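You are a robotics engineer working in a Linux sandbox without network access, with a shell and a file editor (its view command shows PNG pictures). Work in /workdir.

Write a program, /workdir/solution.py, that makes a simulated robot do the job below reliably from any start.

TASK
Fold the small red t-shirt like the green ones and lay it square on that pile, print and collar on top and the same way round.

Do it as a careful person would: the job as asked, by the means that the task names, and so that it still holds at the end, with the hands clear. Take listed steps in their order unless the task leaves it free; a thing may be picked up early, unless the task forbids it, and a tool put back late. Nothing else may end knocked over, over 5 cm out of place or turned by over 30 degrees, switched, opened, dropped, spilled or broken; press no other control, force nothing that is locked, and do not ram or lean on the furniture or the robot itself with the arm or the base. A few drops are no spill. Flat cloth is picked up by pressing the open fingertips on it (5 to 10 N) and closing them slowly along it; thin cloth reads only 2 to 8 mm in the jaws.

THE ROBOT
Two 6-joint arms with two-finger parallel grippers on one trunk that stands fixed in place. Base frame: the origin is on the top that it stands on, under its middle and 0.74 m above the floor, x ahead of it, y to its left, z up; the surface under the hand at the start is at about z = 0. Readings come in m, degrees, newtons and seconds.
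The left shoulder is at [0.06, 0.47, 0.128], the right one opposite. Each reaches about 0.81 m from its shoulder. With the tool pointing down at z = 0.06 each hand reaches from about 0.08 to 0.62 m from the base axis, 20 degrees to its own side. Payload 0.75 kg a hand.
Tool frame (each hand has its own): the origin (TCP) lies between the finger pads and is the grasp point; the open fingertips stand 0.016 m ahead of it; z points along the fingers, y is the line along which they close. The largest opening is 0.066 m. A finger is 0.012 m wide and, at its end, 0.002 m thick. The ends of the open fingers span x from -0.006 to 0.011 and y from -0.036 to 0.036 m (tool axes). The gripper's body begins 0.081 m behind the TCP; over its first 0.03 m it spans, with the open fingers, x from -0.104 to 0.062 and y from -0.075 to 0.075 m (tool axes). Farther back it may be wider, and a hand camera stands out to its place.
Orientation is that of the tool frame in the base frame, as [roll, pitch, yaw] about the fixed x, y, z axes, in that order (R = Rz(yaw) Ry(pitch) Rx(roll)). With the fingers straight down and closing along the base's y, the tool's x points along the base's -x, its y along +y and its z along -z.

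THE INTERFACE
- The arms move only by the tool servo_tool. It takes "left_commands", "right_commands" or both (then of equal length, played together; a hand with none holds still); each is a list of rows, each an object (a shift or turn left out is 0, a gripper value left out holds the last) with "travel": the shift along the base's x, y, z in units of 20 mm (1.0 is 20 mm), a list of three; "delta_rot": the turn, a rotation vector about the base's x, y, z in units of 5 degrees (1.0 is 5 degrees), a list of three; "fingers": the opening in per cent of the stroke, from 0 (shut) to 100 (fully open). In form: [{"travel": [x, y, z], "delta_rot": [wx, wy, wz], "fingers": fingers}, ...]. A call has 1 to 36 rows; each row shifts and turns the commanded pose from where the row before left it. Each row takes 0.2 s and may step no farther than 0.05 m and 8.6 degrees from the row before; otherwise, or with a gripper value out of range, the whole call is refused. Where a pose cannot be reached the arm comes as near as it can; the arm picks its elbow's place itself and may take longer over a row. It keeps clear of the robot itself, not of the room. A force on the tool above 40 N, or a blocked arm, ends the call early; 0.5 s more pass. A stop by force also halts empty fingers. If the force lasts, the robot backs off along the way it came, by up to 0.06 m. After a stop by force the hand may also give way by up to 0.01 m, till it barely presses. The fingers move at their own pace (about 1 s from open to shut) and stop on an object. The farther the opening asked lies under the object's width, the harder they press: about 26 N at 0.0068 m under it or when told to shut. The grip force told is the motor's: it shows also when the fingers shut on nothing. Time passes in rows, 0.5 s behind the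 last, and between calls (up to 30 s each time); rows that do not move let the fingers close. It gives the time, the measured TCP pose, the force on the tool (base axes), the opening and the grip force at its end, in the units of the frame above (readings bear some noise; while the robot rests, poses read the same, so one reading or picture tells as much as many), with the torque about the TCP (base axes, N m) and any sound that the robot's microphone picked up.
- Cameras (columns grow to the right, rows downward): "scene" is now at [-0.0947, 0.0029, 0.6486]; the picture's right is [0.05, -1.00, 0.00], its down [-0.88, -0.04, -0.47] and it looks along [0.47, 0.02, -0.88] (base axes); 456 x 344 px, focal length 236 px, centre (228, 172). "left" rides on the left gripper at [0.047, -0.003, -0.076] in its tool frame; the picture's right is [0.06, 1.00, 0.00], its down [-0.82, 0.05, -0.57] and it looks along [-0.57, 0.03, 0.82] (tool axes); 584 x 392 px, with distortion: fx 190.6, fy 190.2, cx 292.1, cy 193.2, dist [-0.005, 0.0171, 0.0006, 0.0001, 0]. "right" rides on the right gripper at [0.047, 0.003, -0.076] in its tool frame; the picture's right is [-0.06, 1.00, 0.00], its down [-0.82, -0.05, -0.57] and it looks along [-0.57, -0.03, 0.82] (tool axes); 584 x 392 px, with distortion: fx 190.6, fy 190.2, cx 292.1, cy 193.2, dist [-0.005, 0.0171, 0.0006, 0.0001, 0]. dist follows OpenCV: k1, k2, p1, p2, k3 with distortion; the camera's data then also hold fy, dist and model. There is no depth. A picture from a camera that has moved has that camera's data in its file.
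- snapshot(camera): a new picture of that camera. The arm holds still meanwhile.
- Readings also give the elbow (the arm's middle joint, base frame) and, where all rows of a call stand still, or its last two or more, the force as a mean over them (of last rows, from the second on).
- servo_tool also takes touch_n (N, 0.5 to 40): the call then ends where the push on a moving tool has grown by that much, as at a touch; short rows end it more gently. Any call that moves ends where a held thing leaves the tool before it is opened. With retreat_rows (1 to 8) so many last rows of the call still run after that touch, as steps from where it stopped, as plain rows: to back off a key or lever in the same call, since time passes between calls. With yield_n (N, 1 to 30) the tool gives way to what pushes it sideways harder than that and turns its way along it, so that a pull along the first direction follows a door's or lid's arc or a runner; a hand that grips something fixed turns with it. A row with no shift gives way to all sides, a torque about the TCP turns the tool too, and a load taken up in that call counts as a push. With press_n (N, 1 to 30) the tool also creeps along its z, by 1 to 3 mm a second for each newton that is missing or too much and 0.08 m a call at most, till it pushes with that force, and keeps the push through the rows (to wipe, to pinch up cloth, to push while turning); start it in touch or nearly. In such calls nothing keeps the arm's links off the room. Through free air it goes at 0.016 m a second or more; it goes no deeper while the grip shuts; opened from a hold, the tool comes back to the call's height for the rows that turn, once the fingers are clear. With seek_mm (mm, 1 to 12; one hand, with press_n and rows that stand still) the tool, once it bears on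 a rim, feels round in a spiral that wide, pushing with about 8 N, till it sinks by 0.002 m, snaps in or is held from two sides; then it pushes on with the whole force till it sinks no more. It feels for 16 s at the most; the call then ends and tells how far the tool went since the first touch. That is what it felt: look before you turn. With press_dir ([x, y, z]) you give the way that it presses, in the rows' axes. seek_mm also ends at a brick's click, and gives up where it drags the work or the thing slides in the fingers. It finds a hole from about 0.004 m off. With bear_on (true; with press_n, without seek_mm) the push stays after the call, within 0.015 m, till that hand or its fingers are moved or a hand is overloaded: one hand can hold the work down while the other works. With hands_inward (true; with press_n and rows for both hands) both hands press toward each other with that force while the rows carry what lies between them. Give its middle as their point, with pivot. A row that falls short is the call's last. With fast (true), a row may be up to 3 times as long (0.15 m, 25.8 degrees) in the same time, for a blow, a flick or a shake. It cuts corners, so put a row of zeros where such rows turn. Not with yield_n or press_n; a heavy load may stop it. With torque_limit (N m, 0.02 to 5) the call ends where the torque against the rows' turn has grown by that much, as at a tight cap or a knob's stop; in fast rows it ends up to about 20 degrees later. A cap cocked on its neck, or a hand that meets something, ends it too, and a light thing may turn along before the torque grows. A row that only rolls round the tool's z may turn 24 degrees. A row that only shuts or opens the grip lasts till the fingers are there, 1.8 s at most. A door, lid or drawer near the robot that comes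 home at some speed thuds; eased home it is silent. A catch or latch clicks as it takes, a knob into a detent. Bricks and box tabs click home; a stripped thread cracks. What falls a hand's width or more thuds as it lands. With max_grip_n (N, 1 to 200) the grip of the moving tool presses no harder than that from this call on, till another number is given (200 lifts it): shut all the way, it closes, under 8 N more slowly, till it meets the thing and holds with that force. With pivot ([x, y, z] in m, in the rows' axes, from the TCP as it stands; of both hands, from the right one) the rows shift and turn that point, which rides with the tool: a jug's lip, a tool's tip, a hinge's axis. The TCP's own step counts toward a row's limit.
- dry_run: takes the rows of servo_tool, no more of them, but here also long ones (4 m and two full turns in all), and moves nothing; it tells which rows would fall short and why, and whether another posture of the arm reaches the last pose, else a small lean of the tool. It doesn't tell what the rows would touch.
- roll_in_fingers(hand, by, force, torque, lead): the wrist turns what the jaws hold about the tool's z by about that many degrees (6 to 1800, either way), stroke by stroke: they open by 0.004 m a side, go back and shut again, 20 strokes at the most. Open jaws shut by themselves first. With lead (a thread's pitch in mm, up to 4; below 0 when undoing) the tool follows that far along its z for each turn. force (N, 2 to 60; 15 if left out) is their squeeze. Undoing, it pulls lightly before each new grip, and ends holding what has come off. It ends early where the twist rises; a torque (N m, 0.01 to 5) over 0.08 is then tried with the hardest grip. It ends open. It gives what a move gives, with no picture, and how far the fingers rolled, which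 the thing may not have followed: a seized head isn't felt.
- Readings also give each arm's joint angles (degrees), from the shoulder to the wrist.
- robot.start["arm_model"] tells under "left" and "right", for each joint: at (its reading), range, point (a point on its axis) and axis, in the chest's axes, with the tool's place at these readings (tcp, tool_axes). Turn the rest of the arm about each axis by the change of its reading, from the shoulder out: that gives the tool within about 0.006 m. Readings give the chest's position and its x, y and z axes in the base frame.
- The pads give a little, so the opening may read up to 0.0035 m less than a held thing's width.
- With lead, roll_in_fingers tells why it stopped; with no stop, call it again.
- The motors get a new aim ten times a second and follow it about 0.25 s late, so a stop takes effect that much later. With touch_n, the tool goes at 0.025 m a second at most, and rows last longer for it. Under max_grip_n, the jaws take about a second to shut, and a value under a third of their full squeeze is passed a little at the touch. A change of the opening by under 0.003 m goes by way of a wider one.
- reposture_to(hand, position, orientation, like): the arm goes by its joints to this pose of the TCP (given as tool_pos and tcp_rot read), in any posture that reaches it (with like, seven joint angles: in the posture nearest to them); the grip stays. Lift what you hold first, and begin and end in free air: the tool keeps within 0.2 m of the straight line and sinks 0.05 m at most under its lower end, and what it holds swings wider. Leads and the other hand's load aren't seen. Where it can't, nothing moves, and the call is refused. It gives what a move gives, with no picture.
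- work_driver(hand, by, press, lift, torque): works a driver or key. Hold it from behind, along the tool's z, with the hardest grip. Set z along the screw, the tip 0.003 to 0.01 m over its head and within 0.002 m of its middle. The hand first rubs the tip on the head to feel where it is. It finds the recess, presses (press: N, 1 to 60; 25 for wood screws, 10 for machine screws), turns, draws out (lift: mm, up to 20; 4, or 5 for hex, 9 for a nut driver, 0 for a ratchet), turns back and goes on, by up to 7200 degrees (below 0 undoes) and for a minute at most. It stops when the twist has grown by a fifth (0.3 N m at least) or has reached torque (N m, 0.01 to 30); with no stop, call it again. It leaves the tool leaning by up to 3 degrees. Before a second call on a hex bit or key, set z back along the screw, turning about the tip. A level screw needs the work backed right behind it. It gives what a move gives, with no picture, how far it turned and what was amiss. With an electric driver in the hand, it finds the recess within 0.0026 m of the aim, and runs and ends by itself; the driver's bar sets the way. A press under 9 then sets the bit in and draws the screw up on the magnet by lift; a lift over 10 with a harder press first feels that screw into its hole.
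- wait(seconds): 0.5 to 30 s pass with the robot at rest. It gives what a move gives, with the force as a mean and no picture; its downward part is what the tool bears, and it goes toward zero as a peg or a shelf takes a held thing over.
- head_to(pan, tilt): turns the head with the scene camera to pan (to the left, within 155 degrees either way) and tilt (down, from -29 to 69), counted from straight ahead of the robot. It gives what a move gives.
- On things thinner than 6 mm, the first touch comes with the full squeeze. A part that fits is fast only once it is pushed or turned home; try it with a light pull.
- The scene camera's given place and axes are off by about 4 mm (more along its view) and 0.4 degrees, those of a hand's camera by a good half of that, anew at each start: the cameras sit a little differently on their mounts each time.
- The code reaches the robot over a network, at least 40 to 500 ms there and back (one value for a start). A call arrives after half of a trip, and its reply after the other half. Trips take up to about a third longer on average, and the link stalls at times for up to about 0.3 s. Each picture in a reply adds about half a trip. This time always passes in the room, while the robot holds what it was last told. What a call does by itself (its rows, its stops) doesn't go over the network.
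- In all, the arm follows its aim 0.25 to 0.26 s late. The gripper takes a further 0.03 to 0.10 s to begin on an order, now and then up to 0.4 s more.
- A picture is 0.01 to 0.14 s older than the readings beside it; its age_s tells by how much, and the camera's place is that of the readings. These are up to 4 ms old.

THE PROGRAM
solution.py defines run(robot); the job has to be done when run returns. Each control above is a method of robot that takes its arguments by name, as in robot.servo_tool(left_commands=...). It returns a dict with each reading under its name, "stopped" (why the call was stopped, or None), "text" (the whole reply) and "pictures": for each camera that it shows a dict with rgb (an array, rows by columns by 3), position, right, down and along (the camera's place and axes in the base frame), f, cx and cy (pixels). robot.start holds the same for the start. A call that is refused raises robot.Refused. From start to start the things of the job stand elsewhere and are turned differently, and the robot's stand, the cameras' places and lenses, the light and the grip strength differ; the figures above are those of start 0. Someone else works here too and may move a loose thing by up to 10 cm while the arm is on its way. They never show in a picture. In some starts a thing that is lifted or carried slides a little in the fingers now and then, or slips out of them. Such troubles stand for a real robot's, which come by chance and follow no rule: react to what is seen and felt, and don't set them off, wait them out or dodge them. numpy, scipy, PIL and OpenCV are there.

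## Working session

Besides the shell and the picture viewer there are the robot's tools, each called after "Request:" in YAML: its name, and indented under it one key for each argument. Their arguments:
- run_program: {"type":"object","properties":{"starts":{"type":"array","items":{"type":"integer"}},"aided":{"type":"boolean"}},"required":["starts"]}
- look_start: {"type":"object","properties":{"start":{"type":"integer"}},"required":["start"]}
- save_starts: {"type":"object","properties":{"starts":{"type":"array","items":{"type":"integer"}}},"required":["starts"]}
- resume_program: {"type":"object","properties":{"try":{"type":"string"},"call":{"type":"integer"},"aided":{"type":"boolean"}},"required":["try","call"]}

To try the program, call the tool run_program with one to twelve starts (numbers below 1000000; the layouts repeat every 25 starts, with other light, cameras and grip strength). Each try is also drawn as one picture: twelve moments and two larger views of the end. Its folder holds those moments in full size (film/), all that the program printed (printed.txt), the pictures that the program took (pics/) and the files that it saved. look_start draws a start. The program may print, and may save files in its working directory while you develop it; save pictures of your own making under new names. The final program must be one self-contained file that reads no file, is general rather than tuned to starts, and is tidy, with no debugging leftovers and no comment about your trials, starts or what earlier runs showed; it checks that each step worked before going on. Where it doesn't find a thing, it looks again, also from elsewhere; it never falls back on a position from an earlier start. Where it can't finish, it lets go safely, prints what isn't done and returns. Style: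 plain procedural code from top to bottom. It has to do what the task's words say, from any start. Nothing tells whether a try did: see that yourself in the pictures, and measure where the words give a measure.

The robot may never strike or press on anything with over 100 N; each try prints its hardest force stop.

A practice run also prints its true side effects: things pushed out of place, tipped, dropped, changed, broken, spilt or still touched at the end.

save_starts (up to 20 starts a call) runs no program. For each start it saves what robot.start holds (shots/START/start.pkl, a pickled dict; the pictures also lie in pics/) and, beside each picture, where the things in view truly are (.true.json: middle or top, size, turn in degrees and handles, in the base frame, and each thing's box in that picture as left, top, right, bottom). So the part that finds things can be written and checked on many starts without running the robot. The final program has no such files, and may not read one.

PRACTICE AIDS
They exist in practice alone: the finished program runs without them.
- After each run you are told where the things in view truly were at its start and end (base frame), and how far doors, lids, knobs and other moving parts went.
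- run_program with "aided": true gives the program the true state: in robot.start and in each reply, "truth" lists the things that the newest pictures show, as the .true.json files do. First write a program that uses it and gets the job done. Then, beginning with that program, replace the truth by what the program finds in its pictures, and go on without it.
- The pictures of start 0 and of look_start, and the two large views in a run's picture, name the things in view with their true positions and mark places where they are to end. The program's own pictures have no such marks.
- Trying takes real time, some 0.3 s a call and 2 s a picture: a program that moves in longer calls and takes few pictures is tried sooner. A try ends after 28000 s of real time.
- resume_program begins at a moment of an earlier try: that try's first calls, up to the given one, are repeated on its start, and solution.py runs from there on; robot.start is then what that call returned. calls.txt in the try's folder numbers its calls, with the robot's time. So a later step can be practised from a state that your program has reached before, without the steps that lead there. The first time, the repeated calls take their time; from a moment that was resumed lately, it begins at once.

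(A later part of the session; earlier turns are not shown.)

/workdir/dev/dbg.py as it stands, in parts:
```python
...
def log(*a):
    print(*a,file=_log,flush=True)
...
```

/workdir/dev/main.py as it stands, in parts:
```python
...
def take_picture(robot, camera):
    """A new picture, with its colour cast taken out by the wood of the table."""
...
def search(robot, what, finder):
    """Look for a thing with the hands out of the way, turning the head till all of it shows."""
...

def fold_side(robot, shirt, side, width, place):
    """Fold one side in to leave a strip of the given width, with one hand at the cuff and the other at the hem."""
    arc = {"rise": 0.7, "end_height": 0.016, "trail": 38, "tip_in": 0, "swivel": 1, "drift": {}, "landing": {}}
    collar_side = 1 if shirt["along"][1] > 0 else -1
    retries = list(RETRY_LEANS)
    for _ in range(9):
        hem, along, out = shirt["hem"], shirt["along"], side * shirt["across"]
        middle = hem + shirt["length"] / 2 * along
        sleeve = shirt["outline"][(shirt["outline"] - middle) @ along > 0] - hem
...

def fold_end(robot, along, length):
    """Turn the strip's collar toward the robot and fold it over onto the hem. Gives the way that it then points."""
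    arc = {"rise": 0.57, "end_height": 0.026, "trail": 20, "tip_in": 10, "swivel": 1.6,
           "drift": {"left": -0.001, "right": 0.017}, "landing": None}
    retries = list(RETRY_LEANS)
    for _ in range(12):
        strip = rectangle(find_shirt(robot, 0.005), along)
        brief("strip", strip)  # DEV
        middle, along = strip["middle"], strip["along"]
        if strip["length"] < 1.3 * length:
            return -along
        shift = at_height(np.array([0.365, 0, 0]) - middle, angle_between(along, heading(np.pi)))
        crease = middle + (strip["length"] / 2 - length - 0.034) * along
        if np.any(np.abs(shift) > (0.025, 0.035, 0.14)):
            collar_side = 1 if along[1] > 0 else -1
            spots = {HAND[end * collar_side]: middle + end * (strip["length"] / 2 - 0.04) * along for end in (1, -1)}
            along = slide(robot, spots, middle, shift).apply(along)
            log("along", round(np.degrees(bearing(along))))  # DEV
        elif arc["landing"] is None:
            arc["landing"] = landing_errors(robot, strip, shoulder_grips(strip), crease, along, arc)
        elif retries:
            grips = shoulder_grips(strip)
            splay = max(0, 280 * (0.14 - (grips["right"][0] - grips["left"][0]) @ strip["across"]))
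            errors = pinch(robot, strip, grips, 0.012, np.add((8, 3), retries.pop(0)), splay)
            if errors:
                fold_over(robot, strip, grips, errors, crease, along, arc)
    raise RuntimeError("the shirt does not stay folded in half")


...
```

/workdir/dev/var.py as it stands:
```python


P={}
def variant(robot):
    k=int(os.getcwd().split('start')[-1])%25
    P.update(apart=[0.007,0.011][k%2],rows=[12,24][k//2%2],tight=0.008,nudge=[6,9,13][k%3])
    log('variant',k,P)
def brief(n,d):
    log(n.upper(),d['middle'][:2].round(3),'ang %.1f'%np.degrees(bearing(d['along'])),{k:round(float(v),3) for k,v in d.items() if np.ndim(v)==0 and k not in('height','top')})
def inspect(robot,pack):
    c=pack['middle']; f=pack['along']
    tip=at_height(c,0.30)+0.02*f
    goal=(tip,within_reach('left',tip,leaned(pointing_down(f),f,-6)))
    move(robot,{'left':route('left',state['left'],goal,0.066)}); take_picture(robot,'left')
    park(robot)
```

```bash
cd /workdir && for r in 018 020 025 027; do echo == $r; python3 ev.py $r | cut -c1-170; done; diff dev/main_025.py dev/main.py
```

```text
== 018
s75 #96  ang  -5.3 L 204 W 184/200 skew  -3 neck 199,  4 hem 203, -8 top 38 z 12
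s75 #138 ang -17.9 L 211 W 177/204 skew  -7 neck 195, 19 hem 207,-20 top 77 z 53 | dang  0.1 near   2   9 left  -9   5 right   3 -10 neck -29, 16
s76 #113 ang  -1.0 L 200 W 188/199 skew   6 neck 193, -4 hem 198, 19 top 39 z 12
s76 #154 ang  -3.4 L 203 W 186/194 skew   1 neck 192,  5 hem 202, 11 top 75 z 52 | dang  5.6 near   8  26 left -12  12 right  -9   7 neck -22, 14
s77 #79  ang   2.0 L 201 W 181/181 skew  -8 neck 196, -5 hem 193, 16 top 43 z 14
s77 #129 ang   6.7 L 210 W 181/178 skew   2 neck 195, -9 hem 202, 18 top 78 z 54 | dang  3.7 near  -3   6 left -10   2 right  -2  13 neck -33, -2
s78 #79  ang   0.4 L 197 W 187/196 skew  -4 neck 210, -2 hem 196,  6 top 40 z 13
s78 #122 ang  10.7 L 203 W 184/206 skew  -3 neck 206,  7 hem 202, -1 top 76 z 52 | dang -2.3 near  -0  -5 left  -4  -2 right   1 -18 neck -25, -3
s79 #78  ang  -3.2 L 189 W 186/189 skew  10 neck 199, -1 hem 187, -9 top 39 z 14
s79 #122 ang  -2.5 L 193 W 183/196 skew   3 neck 203, 14 hem 190,-24 top 82 z 54 | dang  9.5 near   7  34 left -26  12 right -19   7 neck -10, 25
s80 #157 ang  -4.9 L 207 W 186/183 skew  -4 neck 224,  3 hem 178, -4 top 45 z 12
s80 #199 ang   8.6 L 207 W 180/186 skew  -2 neck 218,  1 hem 180, -5 top 78 z 52 | dang -2.4 near   7   1 left  -4 -11 right   4  -6 neck  -7, -8
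s81 #116 ang  -5.8 L 192 W 183/172 skew  -7 neck 209,  4 hem 176, -6 top 48 z 14
s81 #158 ang -10.3 L 199 W 175/180 skew   1 neck 208, 11 hem 186,-18 top 81 z 53 | dang -6.3 near  15  -5 left  -5 -24 right  10 -14 neck -16, -9
s82 #112 ang   1.8 L 204 W 175/180 skew   2 neck 205,  2 hem 197, -8 top 45 z 13
s82 #163 ang  -1.4 L 210 W 172/182 skew  -1 neck 198, 13 hem 203,-16 top 74 z 53 | dang -4.4 near  10  -2 left -13 -24 right   4 -16 neck -27, -7
s83 #76  ang   1.5 L 188 W 176/196 skew  -2 neck 207, -9 hem 187,  8 top 49 z 14
s83 #119 ang -27.1 L 192 W 183/193 skew  -2 neck 201, -7 hem 188,  8 top 85 z 54 | dang  2.9 near  13  24 left -11   4 right  -5  -0 neck  -9, -5
s84 #79  ang   4.4 L 201 W 176/172 skew   5 neck 215, -6 hem 188, 14 top 37 z 12
s84 #122 ang   2.1 L 201 W 172/181 skew  13 neck 212, -2 hem 192,  6 top 74 z 52 | dang  4.1 near   6   5 left -16   2 right   1  11 neck -13,  6
s85 #82  ang   1.9 L 186 W 195/199 skew -11 neck 212,  9 hem 179, -5 top 48 z 14
s85 #125 ang   3.2 L 190 W 193/199 skew  -8 neck 213,  9 hem 185, -5 top 84 z 53 | dang -4.8 near  10   2 left   2 -11 right  -2 -21 neck -10, -9
s86 #80  ang   4.9 L 194 W 181/186 skew   2 neck 213, -3 hem 184,  2 top 48 z 14
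s86 #123 ang -28.6 L 195 W 179/185 skew  -1 neck 206,  5 hem 186, -6 top 83 z 53 | dang -0.6 near  26  24 left -15 -14 right  -4 -10 neck   2, -7
   GREEN MOVED [-0.003  0.01   0.   ] 0.0
== 020
s125 #86  ang  -8.6 L 196 W 186/187 skew  -6 neck 205,  8 hem 191, -8 top 33 z 12
s125 #153 ang -18.8 L 197 W 181/189 skew  -5 neck 201, 11 hem 192,-11 top 76 z 52 | dang -0.8 near   7  10 left   1   2 right   9   2 neck -20, 13
s126 #82  ang -116.2 L 165 W 190/160 skew  30 neck 159, 41 hem  -0,-54 top 300 z 87 | dang -107.2 near 454 282 left -789 -937 right -515 -683 neck 131,-816
s127 #85  ang   0.7 L 194 W 183/186 skew  -9 neck 208, -3 hem 182, 21 top 37 z 13
s127 #120 ang   2.1 L 192 W 179/197 skew  -4 neck 208,  1 hem 186, 11 top 81 z 53 | dang -0.9 near   5   7 left  -3   3 right   7  -5 neck -15, -0
s128 #93  ang   1.2 L 210 W 186/167 skew   8 neck 217,-12 hem 176, -7 top 35 z 13
s128 #129 ang  12.9 L 188 W 180/209 skew  -4 neck 214, 12 hem 179,-19 top 74 z 53 | dang -0.1 near   2   5 left  -6   8 right   3 -12 neck -12, 10
s129 #94  ang  -1.0 L 202 W 197/172 skew   2 neck 216, -3 hem 184, -3 top 32 z 12
s129 #132 ang -12.5 L 192 W 195/199 skew  -2 neck 210,  7 hem 186,-12 top 76 z 53 | dang -0.5 near   9  10 left   2   2 right  -4  -8 neck  -9,  4
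s130 #79  ang   2.0 L 202 W 185/191 skew  -2 neck 210, -7 hem 177,  4 top 40 z 13
s130 #114 ang   8.9 L 204 W 180/186 skew   2 neck 212, -5 hem 182, -3 top 76 z 53 | dang -2.1 near   6  -3 left -10 -15 right  -1 -11 neck -16,-18
   GREEN MOVED [-0.002  0.001  0.   ] 0.0
s131 #81  ang  -4.9 L 199 W 187/174 skew   4 neck 209,  3 hem 187,-15 top 37 z 12
s131 #117 ang  -4.9 L 193 W 181/204 skew  -5 neck 210, 12 hem 192,-19 top 77 z 53 | dang -0.9 near   3   6 left  -4   4 right   4 -11 neck -15,  9
s132 #80  ang  -1.1 L 191 W 182/185 skew  12 neck 198, -0 hem 182, -6 top 41 z 13
s132 #116 ang   6.7 L 187 W 180/192 skew   3 neck 199,  9 hem 184,-11 top 80 z 53 | dang  3.7 near   0   9 left -17   1 right  -8  -2 neck -26,  9
s133 #84  ang   2.4 L 200 W 185/179 skew  -0 neck 212, -3 hem 183, 12 top 34 z 12
s133 #131 ang -32.0 L 201 W 180/189 skew   3 neck 215, -1 hem 185,  8 top 75 z 52 | dang -2.0 near  11   1 left  -7  -9 right   3  -9 neck  -8,-10
s134 #80  ang   0.9 L 197 W 176/180 skew -10 neck 207, -5 hem 188, 14 top 39 z 13
s134 #114 ang  -3.6 L 199 W 171/176 skew  -7 neck 205, -5 hem 193,  7 top 75 z 53 | dang -2.6 near   5   4 left -10 -17 right   8  -4 neck -20,-15
s135 #87  ang   2.8 L 203 W 176/170 skew   2 neck 219, -5 hem 183, 13 top 38 z 13
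s135 #155 ang   5.6 L 201 W 168/185 skew   0 neck 217, -1 hem 186,  5 top 78 z 53 | dang -2.4 near   2  -5 left -10 -10 right  11  -6 neck -14, -9
s136 #80  ang   6.2 L 191 W 182/195 skew  -2 neck 202, -6 hem 191,  8 top 39 z 13
s136 #131 ang -29.6 L 197 W 179/169 skew -13 neck 197,  2 hem 187, -1 top 78 z 54 | dang -1.6 near   5  14 left -11 -21 right  -1  -2 neck -22,-10
== 025
s175 #81  ang  -8.8 L 195 W 187/202 skew  -1 neck 200,  1 hem 199, -2 top 34 z 12
s175 #149 ang -21.8 L 192 W 178/202 skew -15 neck 196, 16 hem 193,-18 top 78 z 52 | dang -3.8 near   7  10 left  -6  -8 right   4 -20 neck -23,  1
s176 #77  ang   5.4 L 192 W 185/195 skew  -7 neck 203, -6 hem 182, 26 top 40 z 13
s176 #113 ang  -4.1 L 197 W 181/186 skew  -2 neck 202, -3 hem 187, 20 top 74 z 53 | dang  4.9 near   7  24 left -10   9 right  -2  13 neck -12,  8
s177 #79  ang   6.3 L 192 W 182/187 skew  -7 neck 197, -4 hem 182, 21 top 35 z 13
s177 #113 ang   4.7 L 194 W 173/188 skew  -8 neck 197,  1 hem 187, 17 top 79 z 53 | dang  1.7 near   6  19 left  -7   7 right   9   8 neck -20,  8
s178 #88  ang   2.6 L 206 W 178/167 skew   7 neck 209, -5 hem 184, -2 top 37 z 13
s178 #124 ang  15.9 L 205 W 171/177 skew  10 neck 209, -5 hem 189, -5 top 74 z 53 | dang  3.9 near   5   6 left -10   7 right   8  19 neck -15,  8
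s179 #85  ang  -2.4 L 207 W 185/160 skew  -7 neck 215, 10 hem 183,-28 top 40 z 13
s179 #159 ang -14.4 L 193 W 180/193 skew -23 neck 207, 29 hem 181,-38 top 81 z 53 | dang -2.4 near   0  15 left  -9 -12 right  -1 -15 neck -13, 15
s180 #78  ang  -0.6 L 208 W 173/175 skew  -5 neck 216,  1 hem 180, -6 top 37 z 14
s180 #114 ang  11.3 L 207 W 169/171 skew   5 neck 213, -2 hem 182,-11 top 75 z 54 | dang  0.3 near  13   9 left  -9  -7 right  11  12 neck  -5,  0
s181 #82  ang  -3.3 L 199 W 187/187 skew  -6 neck 205,  9 hem 182, -6 top 33 z 12
s181 #152 ang  -8.5 L 199 W 177/186 skew  -7 neck 208, 14 hem 183,-16 top 75 z 53 | dang -4.5 near  11   4 left  -6 -19 right   6 -13 neck -13, -3
   GREEN MOVED [-0.002  0.002  0.   ] 0.0
s182 #81  ang  -1.3 L 194 W 185/190 skew  -7 neck 204,  3 hem 183, -8 top 39 z 14
s182 #116 ang   8.2 L 197 W 183/184 skew  -5 neck 204,  9 hem 190,-16 top 74 z 53 | dang  5.2 near   1  23 left -15   3 right  -8   9 neck -15, 16
s183 #79  ang  -2.8 L 203 W 181/184 skew -10 neck 209, -1 hem 184, 20 top 34 z 12
s183 #114 ang -31.1 L 202 W 183/185 skew  -9 neck 209, -2 hem 187, 16 top 74 z 53 | dang -1.1 near  12  17 left  -3  -5 right   4  -2 neck  -6, -6
s184 #79  ang   9.7 L 191 W 184/207 skew  -5 neck 208,-15 hem 186, 27 top 39 z 13
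s184 #114 ang   2.8 L 195 W 183/198 skew  -0 neck 207,-13 hem 190, 25 top 71 z 52 | dang  4.8 near   3  19 left  -8  15 right  -2   7 neck -10, -0
   GREEN MOVED [-0.002  0.001  0.   ] 0.0
s185 #88  ang   0.0 L 194 W 175/177 skew  14 neck 211,-10 hem 185, 12 top 36 z 13
s185 #141 ang   2.3 L 196 W 168/188 skew  -3 neck 212,  9 hem 189,  2 top 76 z 53 | dang -5.7 near  11  -2 left  -9 -19 right  12 -17 neck -13,-10
s186 #85  ang   3.3 L 209 W 188/166 skew  -3 neck 216, -6 hem 182, 16 top 34 z 12
s186 #131 ang -27.9 L 210 W 182/183 skew   1 neck 218, -6 hem 186, 12 top 73 z 52 | dang  0.1 near  11  10 left   1   2 right   8   8 neck  -1, -1
== 027
s176 #85  ang   7.9 L 192 W 176/193 skew   5 neck 194,-17 hem 185, 39 top 37 z 13
s176 #129 ang  -9.7 L 197 W 168/195 skew   6 neck 197,-12 hem 191, 31 top 76 z 54 | dang -0.7 near   9   1 left -11   0 right  10  -6 neck -27,-15
s178 #98  ang  -1.3 L 193 W 185/186 skew   1 neck 204,-13 hem 187, 12 top 35 z 12
s178 #142 ang  13.0 L 193 W 183/191 skew  -5 neck 204,  5 hem 191, -0 top 72 z 52 | dang -0.0 near   6  11 left  -2   3 right   5   0 neck -17,  6
s179 #88  ang  -1.8 L 194 W 182/188 skew  -1 neck 209,  0 hem 190,-17 top 36 z 13
s179 #133 ang -13.1 L 201 W 182/177 skew  -3 neck 207, 12 hem 192,-21 top 74 z 53 | dang -2.1 near  11   8 left  -2 -11 right   5   1 neck -13,  7
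s180 #86  ang   1.9 L 194 W 171/170 skew  -2 neck 207, -1 hem 184,-10 top 35 z 14
s180 #130 ang   7.6 L 198 W 167/172 skew   0 neck 203, 10 hem 190,-14 top 76 z 54 | dang -3.4 near   6  -4 left -12 -21 right  10  -5 neck -24, -3
s184 #88  ang   4.3 L 195 W 184/193 skew   2 neck 208,-10 hem 186, 17 top 36 z 12
s184 #132 ang   1.0 L 196 W 180/195 skew   7 neck 207, -9 hem 187, 16 top 73 z 53 | dang  3.0 near   9  12 left  -5  12 right   4   7 neck -11,  2
s185 #91  ang   0.6 L 192 W 176/190 skew  -7 neck 204, -8 hem 185, 24 top 41 z 13
s185 #134 ang   5.9 L 195 W 172/185 skew  -9 neck 203,  0 hem 190, 11 top 82 z 53 | dang -2.1 near   9  12 left  -5  -5 right  12  -2 neck -16, -4
s200 #90  ang -11.7 L 198 W 176/198 skew  -5 neck 194, 10 hem 196,-13 top 38 z 13
s200 #132 ang -22.6 L 205 W 168/194 skew  -5 neck 191, 24 hem 202,-26 top 77 z 53 | dang -4.6 near   8  -0 left  -7 -11 right  14 -15 neck -33, 12
s202 #87  ang   5.1 L 195 W 186/198 skew  -6 neck 201, -4 hem 191, 19 top 36 z 13
s202 #130 ang   3.9 L 199 W 183/197 skew  -4 neck 201,  1 hem 196, 12 top 74 z 53 | dang -0.1 near   3   6 left  -4   2 right   2  -6 neck -24, -0
   GREEN MOVED [-0.002  0.001  0.   ] 1.0
s206 #89  ang  -0.3 L 198 W 175/185 skew   0 neck 205,  1 hem 187,-10 top 38 z 14
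s206 #132 ang  -5.2 L 192 W 172/196 skew   2 neck 204, 12 hem 191,-17 top 77 z 54 | dang -1.2 near   8   2 left -12  -4 right   5 -10 neck -20,  5
s207 #93  ang  -4.9 L 192 W 174/190 skew -11 neck 206, 10 hem 188,-19 top 43 z 14
s207 #136 ang   1.7 L 197 W 169/191 skew -10 neck 202, 18 hem 195,-28 top 80 z 53 | dang -1.3 near   4  10 left -11  -4 right   9  -6 neck -20, 13
s208 #87  ang   0.6 L 204 W 180/170 skew   3 neck 208, -9 hem 187, 26 top 32 z 12
s208 #130 ang -31.1 L 196 W 177/186 skew  11 neck 206,-17 hem 192, 24 top 70 z 53 | dang -1.1 near  14  -0 left  -5  -4 right   7  -1 neck -17,-20
s211 #88  ang   4.0 L 187 W 187/196 skew  -4 neck 197, -8 hem 185, 14 top 36 z 13
s211 #131 ang -27.3 L 197 W 180/186 skew   2 neck 199, -8 hem 188, 11 top 74 z 53 | dang  0.7 near   8   9 left  -6  -1 right   3   3 neck -21, -7
402a403,406
> def red_patch(picture, height):
>     return patch_of(from_above(picture, redness(picture), height), height)
> 
> 
444,445c448
<     return search(robot, "the red shirt",
<                   lambda picture: patch_of(from_above(picture, redness(picture), height), height))
---
>     return search(robot, "the red shirt", lambda picture: red_patch(picture, height))
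471,472c474,475
< def rim_rays(picture):
<     """Sight lines to the places where red cloth borders on the bare table."""
---
> def rim_rays(picture, shadow):
>     """Sight lines to where red cloth borders on the bare table, or on a shadow less than so many pixels wide."""
475c478
<     other = cleaned((woodiness(picture) < 0) & (red == 0), 2)
---
>     other = cleaned((woodiness(picture) < 0) & (red == 0), shadow)
486c489
<     rays = rim_rays(picture)
---
>     rays = rim_rays(picture, 9)
511c514
<     return at_height(error[:2] + local, 0), Rotation.from_rotvec(error[3:])
---
>     return at_height(error[:2] + local, error[2]), Rotation.from_rotvec(error[3:])
538c541
<     rays = rim_rays(picture)
---
>     rays = rim_rays(picture, 2)
636c639
<         errors[hand], twist = found
---
>         errors[hand], twist = at_height(found[0], 0), found[1]
648c651,673
< def fold_over(robot, patch, grips, errors, crease, out, arc, drift):
---
> def carried(turn, grip, out, arc, t):
>     """The tool's orientation when it has gone this part of a fold's arc."""
>     facing = grip_at(grip[0], out, grip[2])[2]
>     swivel = arc["swivel"] * angle_between(grip[1], out)
>     tip_in = arc["tip_in"] + max(0, np.degrees(np.arcsin((yawed(swivel) * turn).apply(UP) @ facing)) - 4)
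>     return leaned(leaned(yawed(t * swivel) * turn, facing, -t * tip_in), out, t * arc["trail"])
> 
> 
> def landing_errors(robot, patch, grips, crease, out, arc):
>     """How far each hand truly is from its reading where a long fold will end, seen beforehand with empty hands."""
>     spots, goals = {}, {}
>     for hand, grip in grips.items():
>         spots[hand] = grip[0] - 2 * (grip[0] - crease) @ out * out + 0.06 * grip_at(grip[0], out, grip[2])[2]
>         turn = carried(pointing_down(grip[2]), grip, out, arc, 1)
>         goals[hand] = (spots[hand] + 0.065 * UP, within_reach(hand, spots[hand] + arc["end_height"] * UP, turn))
>     travel(robot, goals, dict.fromkeys(grips, 0.05))
>     if shirt_has_moved(robot):
>         return None
>     found = {hand: outline_error(robot, hand, patch, spots[hand]) for hand in grips}
>     return {hand: found[hand][0] for hand in grips if found[hand]}
> 
> 
> def fold_over(robot, patch, grips, errors, crease, out, arc):
661,663c686,688
<         facing = grip_at(tip, out, grips[hand][2])[2]
<         swivel = arc["swivel"] * angle_between(grips[hand][1], out)
<         tip_in = arc["tip_in"] + max(0, np.degrees(np.arcsin((yawed(swivel) * turn).apply(UP) @ facing)) - 4)
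---
>         drift = arc["drift"].get(hand, 0) * np.cross(UP, out)
>         change = arc["landing"].get(hand, error) - error
>         log("change", hand, (1000 * change).round(1), (1000 * error).round(1))  # DEV
666c691,692
<             point = foot + radius * np.cos(t * np.pi) * out + min(1, 1.5 * t) * drift.get(hand, 0)
---
>             point = foot + radius * np.cos(t * np.pi) * out + min(1, 1.5 * t) * drift
>             point -= np.sin(t * np.pi / 2) ** 2 * change
668,669c694
<             pose = leaned(leaned(yawed(t * swivel) * turn, facing, -t * tip_in), out, t * arc["trail"])
<             paths[hand].append((point, within_reach(hand, point, pose), None))
---
>             paths[hand].append((point, within_reach(hand, point, carried(turn, grips[hand], out, arc, t)), None))
675c700
<     if drift: take_picture(robot, "scene")  # DEV
---
>     if arc["drift"]: take_picture(robot, "scene")  # DEV
713c738
<     arc = {"rise": 0.7, "end_height": 0.016, "trail": 38, "tip_in": 0, "swivel": 1}
---
>     arc = {"rise": 0.7, "end_height": 0.016, "trail": 38, "tip_in": 0, "swivel": 1, "drift": {}, "landing": {}}
737c762
<                 fold_over(robot, shirt, grips, errors, middle + crease * out, out, arc, {})
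---
>                 fold_over(robot, shirt, grips, errors, middle + crease * out, out, arc)
756c781,782
<     arc = {"rise": 0.57, "end_height": 0.026, "trail": 20, "tip_in": 10, "swivel": 1.6}
---
>     arc = {"rise": 0.57, "end_height": 0.026, "trail": 20, "tip_in": 10, "swivel": 1.6,
>            "drift": {"left": -0.001, "right": 0.017}, "landing": None}
758c784
<     for _ in range(10):
---
>     for _ in range(12):
764a791
>         crease = middle + (strip["length"] / 2 - length - 0.034) * along
769a797,798
>         elif arc["landing"] is None:
>             arc["landing"] = landing_errors(robot, strip, shoulder_grips(strip), crease, along, arc)
775,777c804
<                 drift = {hand: (0.008 - 0.009 * side) * strip["across"] for hand, side in SIDE.items()}
<                 crease = middle + (strip["length"] / 2 - length - 0.034) * along
<                 fold_over(robot, strip, grips, errors, crease, along, arc, drift)
---
>                 fold_over(robot, strip, grips, errors, crease, along, arc)
801c828
<     """Pinch a corner of the folded shirt and draw it along its diagonal onto the pile, watching the last bit."""
---
>     """Pinch a corner of the folded shirt and draw it along its diagonal onto the pile, steering by sight."""
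824a852,859
>     steer = 0
>     for to_go in (0.21, 0.165, 0.12, 0.075):
>         if going and run_up > to_go + 0.02:
>             going = draw([end - to_go * ahead + steer * aside])
>             seen = red_patch(take_picture(robot, "scene"), PILE_TOP + 0.016 - 0.18 * to_go)
>             if seen:
>                 log("mid", round((seen["middle"] - pile["middle"]) @ aside, 3), round(steer, 3))  # DEV
>                 steer = np.clip(steer - 2 * (seen["middle"] - pile["middle"]) @ aside, -0.035, 0.035)
826c861
<         going = draw(np.linspace(entry, end - 0.035 * ahead, 13)[1:])
---
>         going = draw([end - 0.035 * ahead + 0.2 * steer * aside])
873c908
<         elif edge_error(pack, pile) > 0.45 * NEAT and nudges:
---
>         elif edge_error(pack, pile) > 0.9 * NEAT and nudges:
```

```bash
cd /workdir && python3 - <<'E'
import re
old=open('dev/main_025.py').read(); s=open('dev/main_027.py').read()
def get(src,n): return re.search(r'^def '+n+r'\(.*?(?=^def |^# ---)',src,re.S|re.M).group(0)
for n in ('rim_rays','outline_error','track','pinch','fold_over','fold_side','fold_end'):
    s=s.replace(get(s,n),get(old,n))
for n in ('carried','landing_errors'): s=s.replace(get(s,n),'')
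open('dev/main.py','w').write(s)
open('dev/main_030.py','w').write(s)
E
diff dev/main_025.py dev/main.py
cat > dev/exp.py <<'E'
_move=move
def move(robot, paths, **k):
    if len(paths)==2 and len(paths['left'])==14 and not k and paths['left'][-1][0][0]-paths['left'][0][0][0]>0.33 and abs(paths['left'][0][0][1]-paths['right'][0][0][1])<0.22:
        for a,b in ((0,8),(8,10),(10,12),(12,14)):
            ok=_move(robot,{h:p[a:b] for h,p in paths.items()})
            if not ok: break
            if b<14: take_picture(robot,'scene'); log('ARC')
        return ok
    return _move(robot,paths,**k)
E
cat buildx.sh; cat dev/dbg.py; sh buildx.sh
```

```text
402a403,406
> def red_patch(picture, height):
>     return patch_of(from_above(picture, redness(picture), height), height)
> 
> 
444,445c448
<     return search(robot, "the red shirt",
<                   lambda picture: patch_of(from_above(picture, redness(picture), height), height))
---
>     return search(robot, "the red shirt", lambda picture: red_patch(picture, height))
801c804
<     """Pinch a corner of the folded shirt and draw it along its diagonal onto the pile, watching the last bit."""
---
>     """Pinch a corner of the folded shirt and draw it along its diagonal onto the pile, steering by sight."""
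824a828,835
>     steer = 0
>     for to_go in (0.21, 0.165, 0.12, 0.075):
>         if going and run_up > to_go + 0.02:
>             going = draw([end - to_go * ahead + steer * aside])
>             seen = red_patch(take_picture(robot, "scene"), PILE_TOP + 0.016 - 0.18 * to_go)
>             if seen:
>                 log("mid", round((seen["middle"] - pile["middle"]) @ aside, 3), round(steer, 3))  # DEV
>                 steer = np.clip(steer - 2 * (seen["middle"] - pile["middle"]) @ aside, -0.035, 0.035)
826c837
<         going = draw(np.linspace(entry, end - 0.035 * ahead, 13)[1:])
---
>         going = draw([end - 0.035 * ahead + 0.2 * steer * aside])
873c884
<         elif edge_error(pack, pile) > 0.45 * NEAT and nudges:
---
>         elif edge_error(pack, pile) > 0.9 * NEAT and nudges:
cat dev/main.py dev/var.py dev/exp_head.py dev/exp.py dev/dbg.py > solution.py; python3 -m py_compile solution.py && echo built; date


# ---- development only
import os, time, pickle
_log=open('log.txt','w'); _t0=time.time(); _n=[0]; _rec=[]
def log(*a):
    print(*a,file=_log,flush=True)
class _Spy:
    def __init__(s,r): s._r=r; s.start=r.start; s.Refused=r.Refused
    def __getattr__(s,n):
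        f=getattr(s._r,n)
        def g(**k):
            r=f(**k); _n[0]+=1
            ex=[l for l in r['text'].split('\n') if not l.startswith(('left','right','chest','head','clock','taken','stops so'))]
            m='#%d %s t=%s real=%d'%(_n[0],n,r.get('clock'),time.time()-_t0)
            if n=='snapshot':
                m+=' '+k['camera']; _rec.append((_n[0],k['camera'],r['pictures'][k['camera']],{a:b for a,b in state['reading'].items() if a!='pictures'},r.get('truth')))
            for h in SIDE:
                if h+'_commands' in k or k.get('hand')==h:
                    R=Rotation.from_euler('xyz',r[h+'_tcp_rot'],degrees=True); tip=np.array(r[h+'_tool_pos'])+TIP*R.apply(UP)
                    m+=' | %s n=%d tip %s lag %s F %s w %.1f'%(h[0],len(k.get(h+'_commands',[])),np.round(tip*1000).astype(int),np.round((tip-state[h][0])*1000).astype(int),r[h+'_contact_force'],r[h+'_width']*1000)
            log(m,*ex)
            return r
        return g
_run=run
def run(robot):
    log(os.getcwd())
    try: _run(_Spy(robot))
    except Exception:
        import traceback; log(traceback.format_exc()); print(traceback.format_exc()[-300:])
    finally: pickle.dump(_rec,open('rec.pkl','wb'))
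built
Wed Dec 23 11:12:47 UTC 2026
```

```bash
cd /workdir && cat dev/exp_head.py; cat dev/main.py dev/var.py dev/exp.py dev/dbg.py > solution.py; python3 -m py_compile solution.py && echo ok
```

```text
def begin(robot):
    state["reading"] = robot.start
    state["shoulder"] = {h: np.array([0.06, 0.47*s, 0.128]) for h, s in SIDE.items()}
    if "arm_model" in robot.start:
        state["shoulder"] = {hand: np.add(robot.start["chest position"], robot.start["arm_model"][hand]["point"][1]) for hand in SIDE}
    state.update({hand: measured(hand) for hand in SIDE})
    variant(robot)
ok
```

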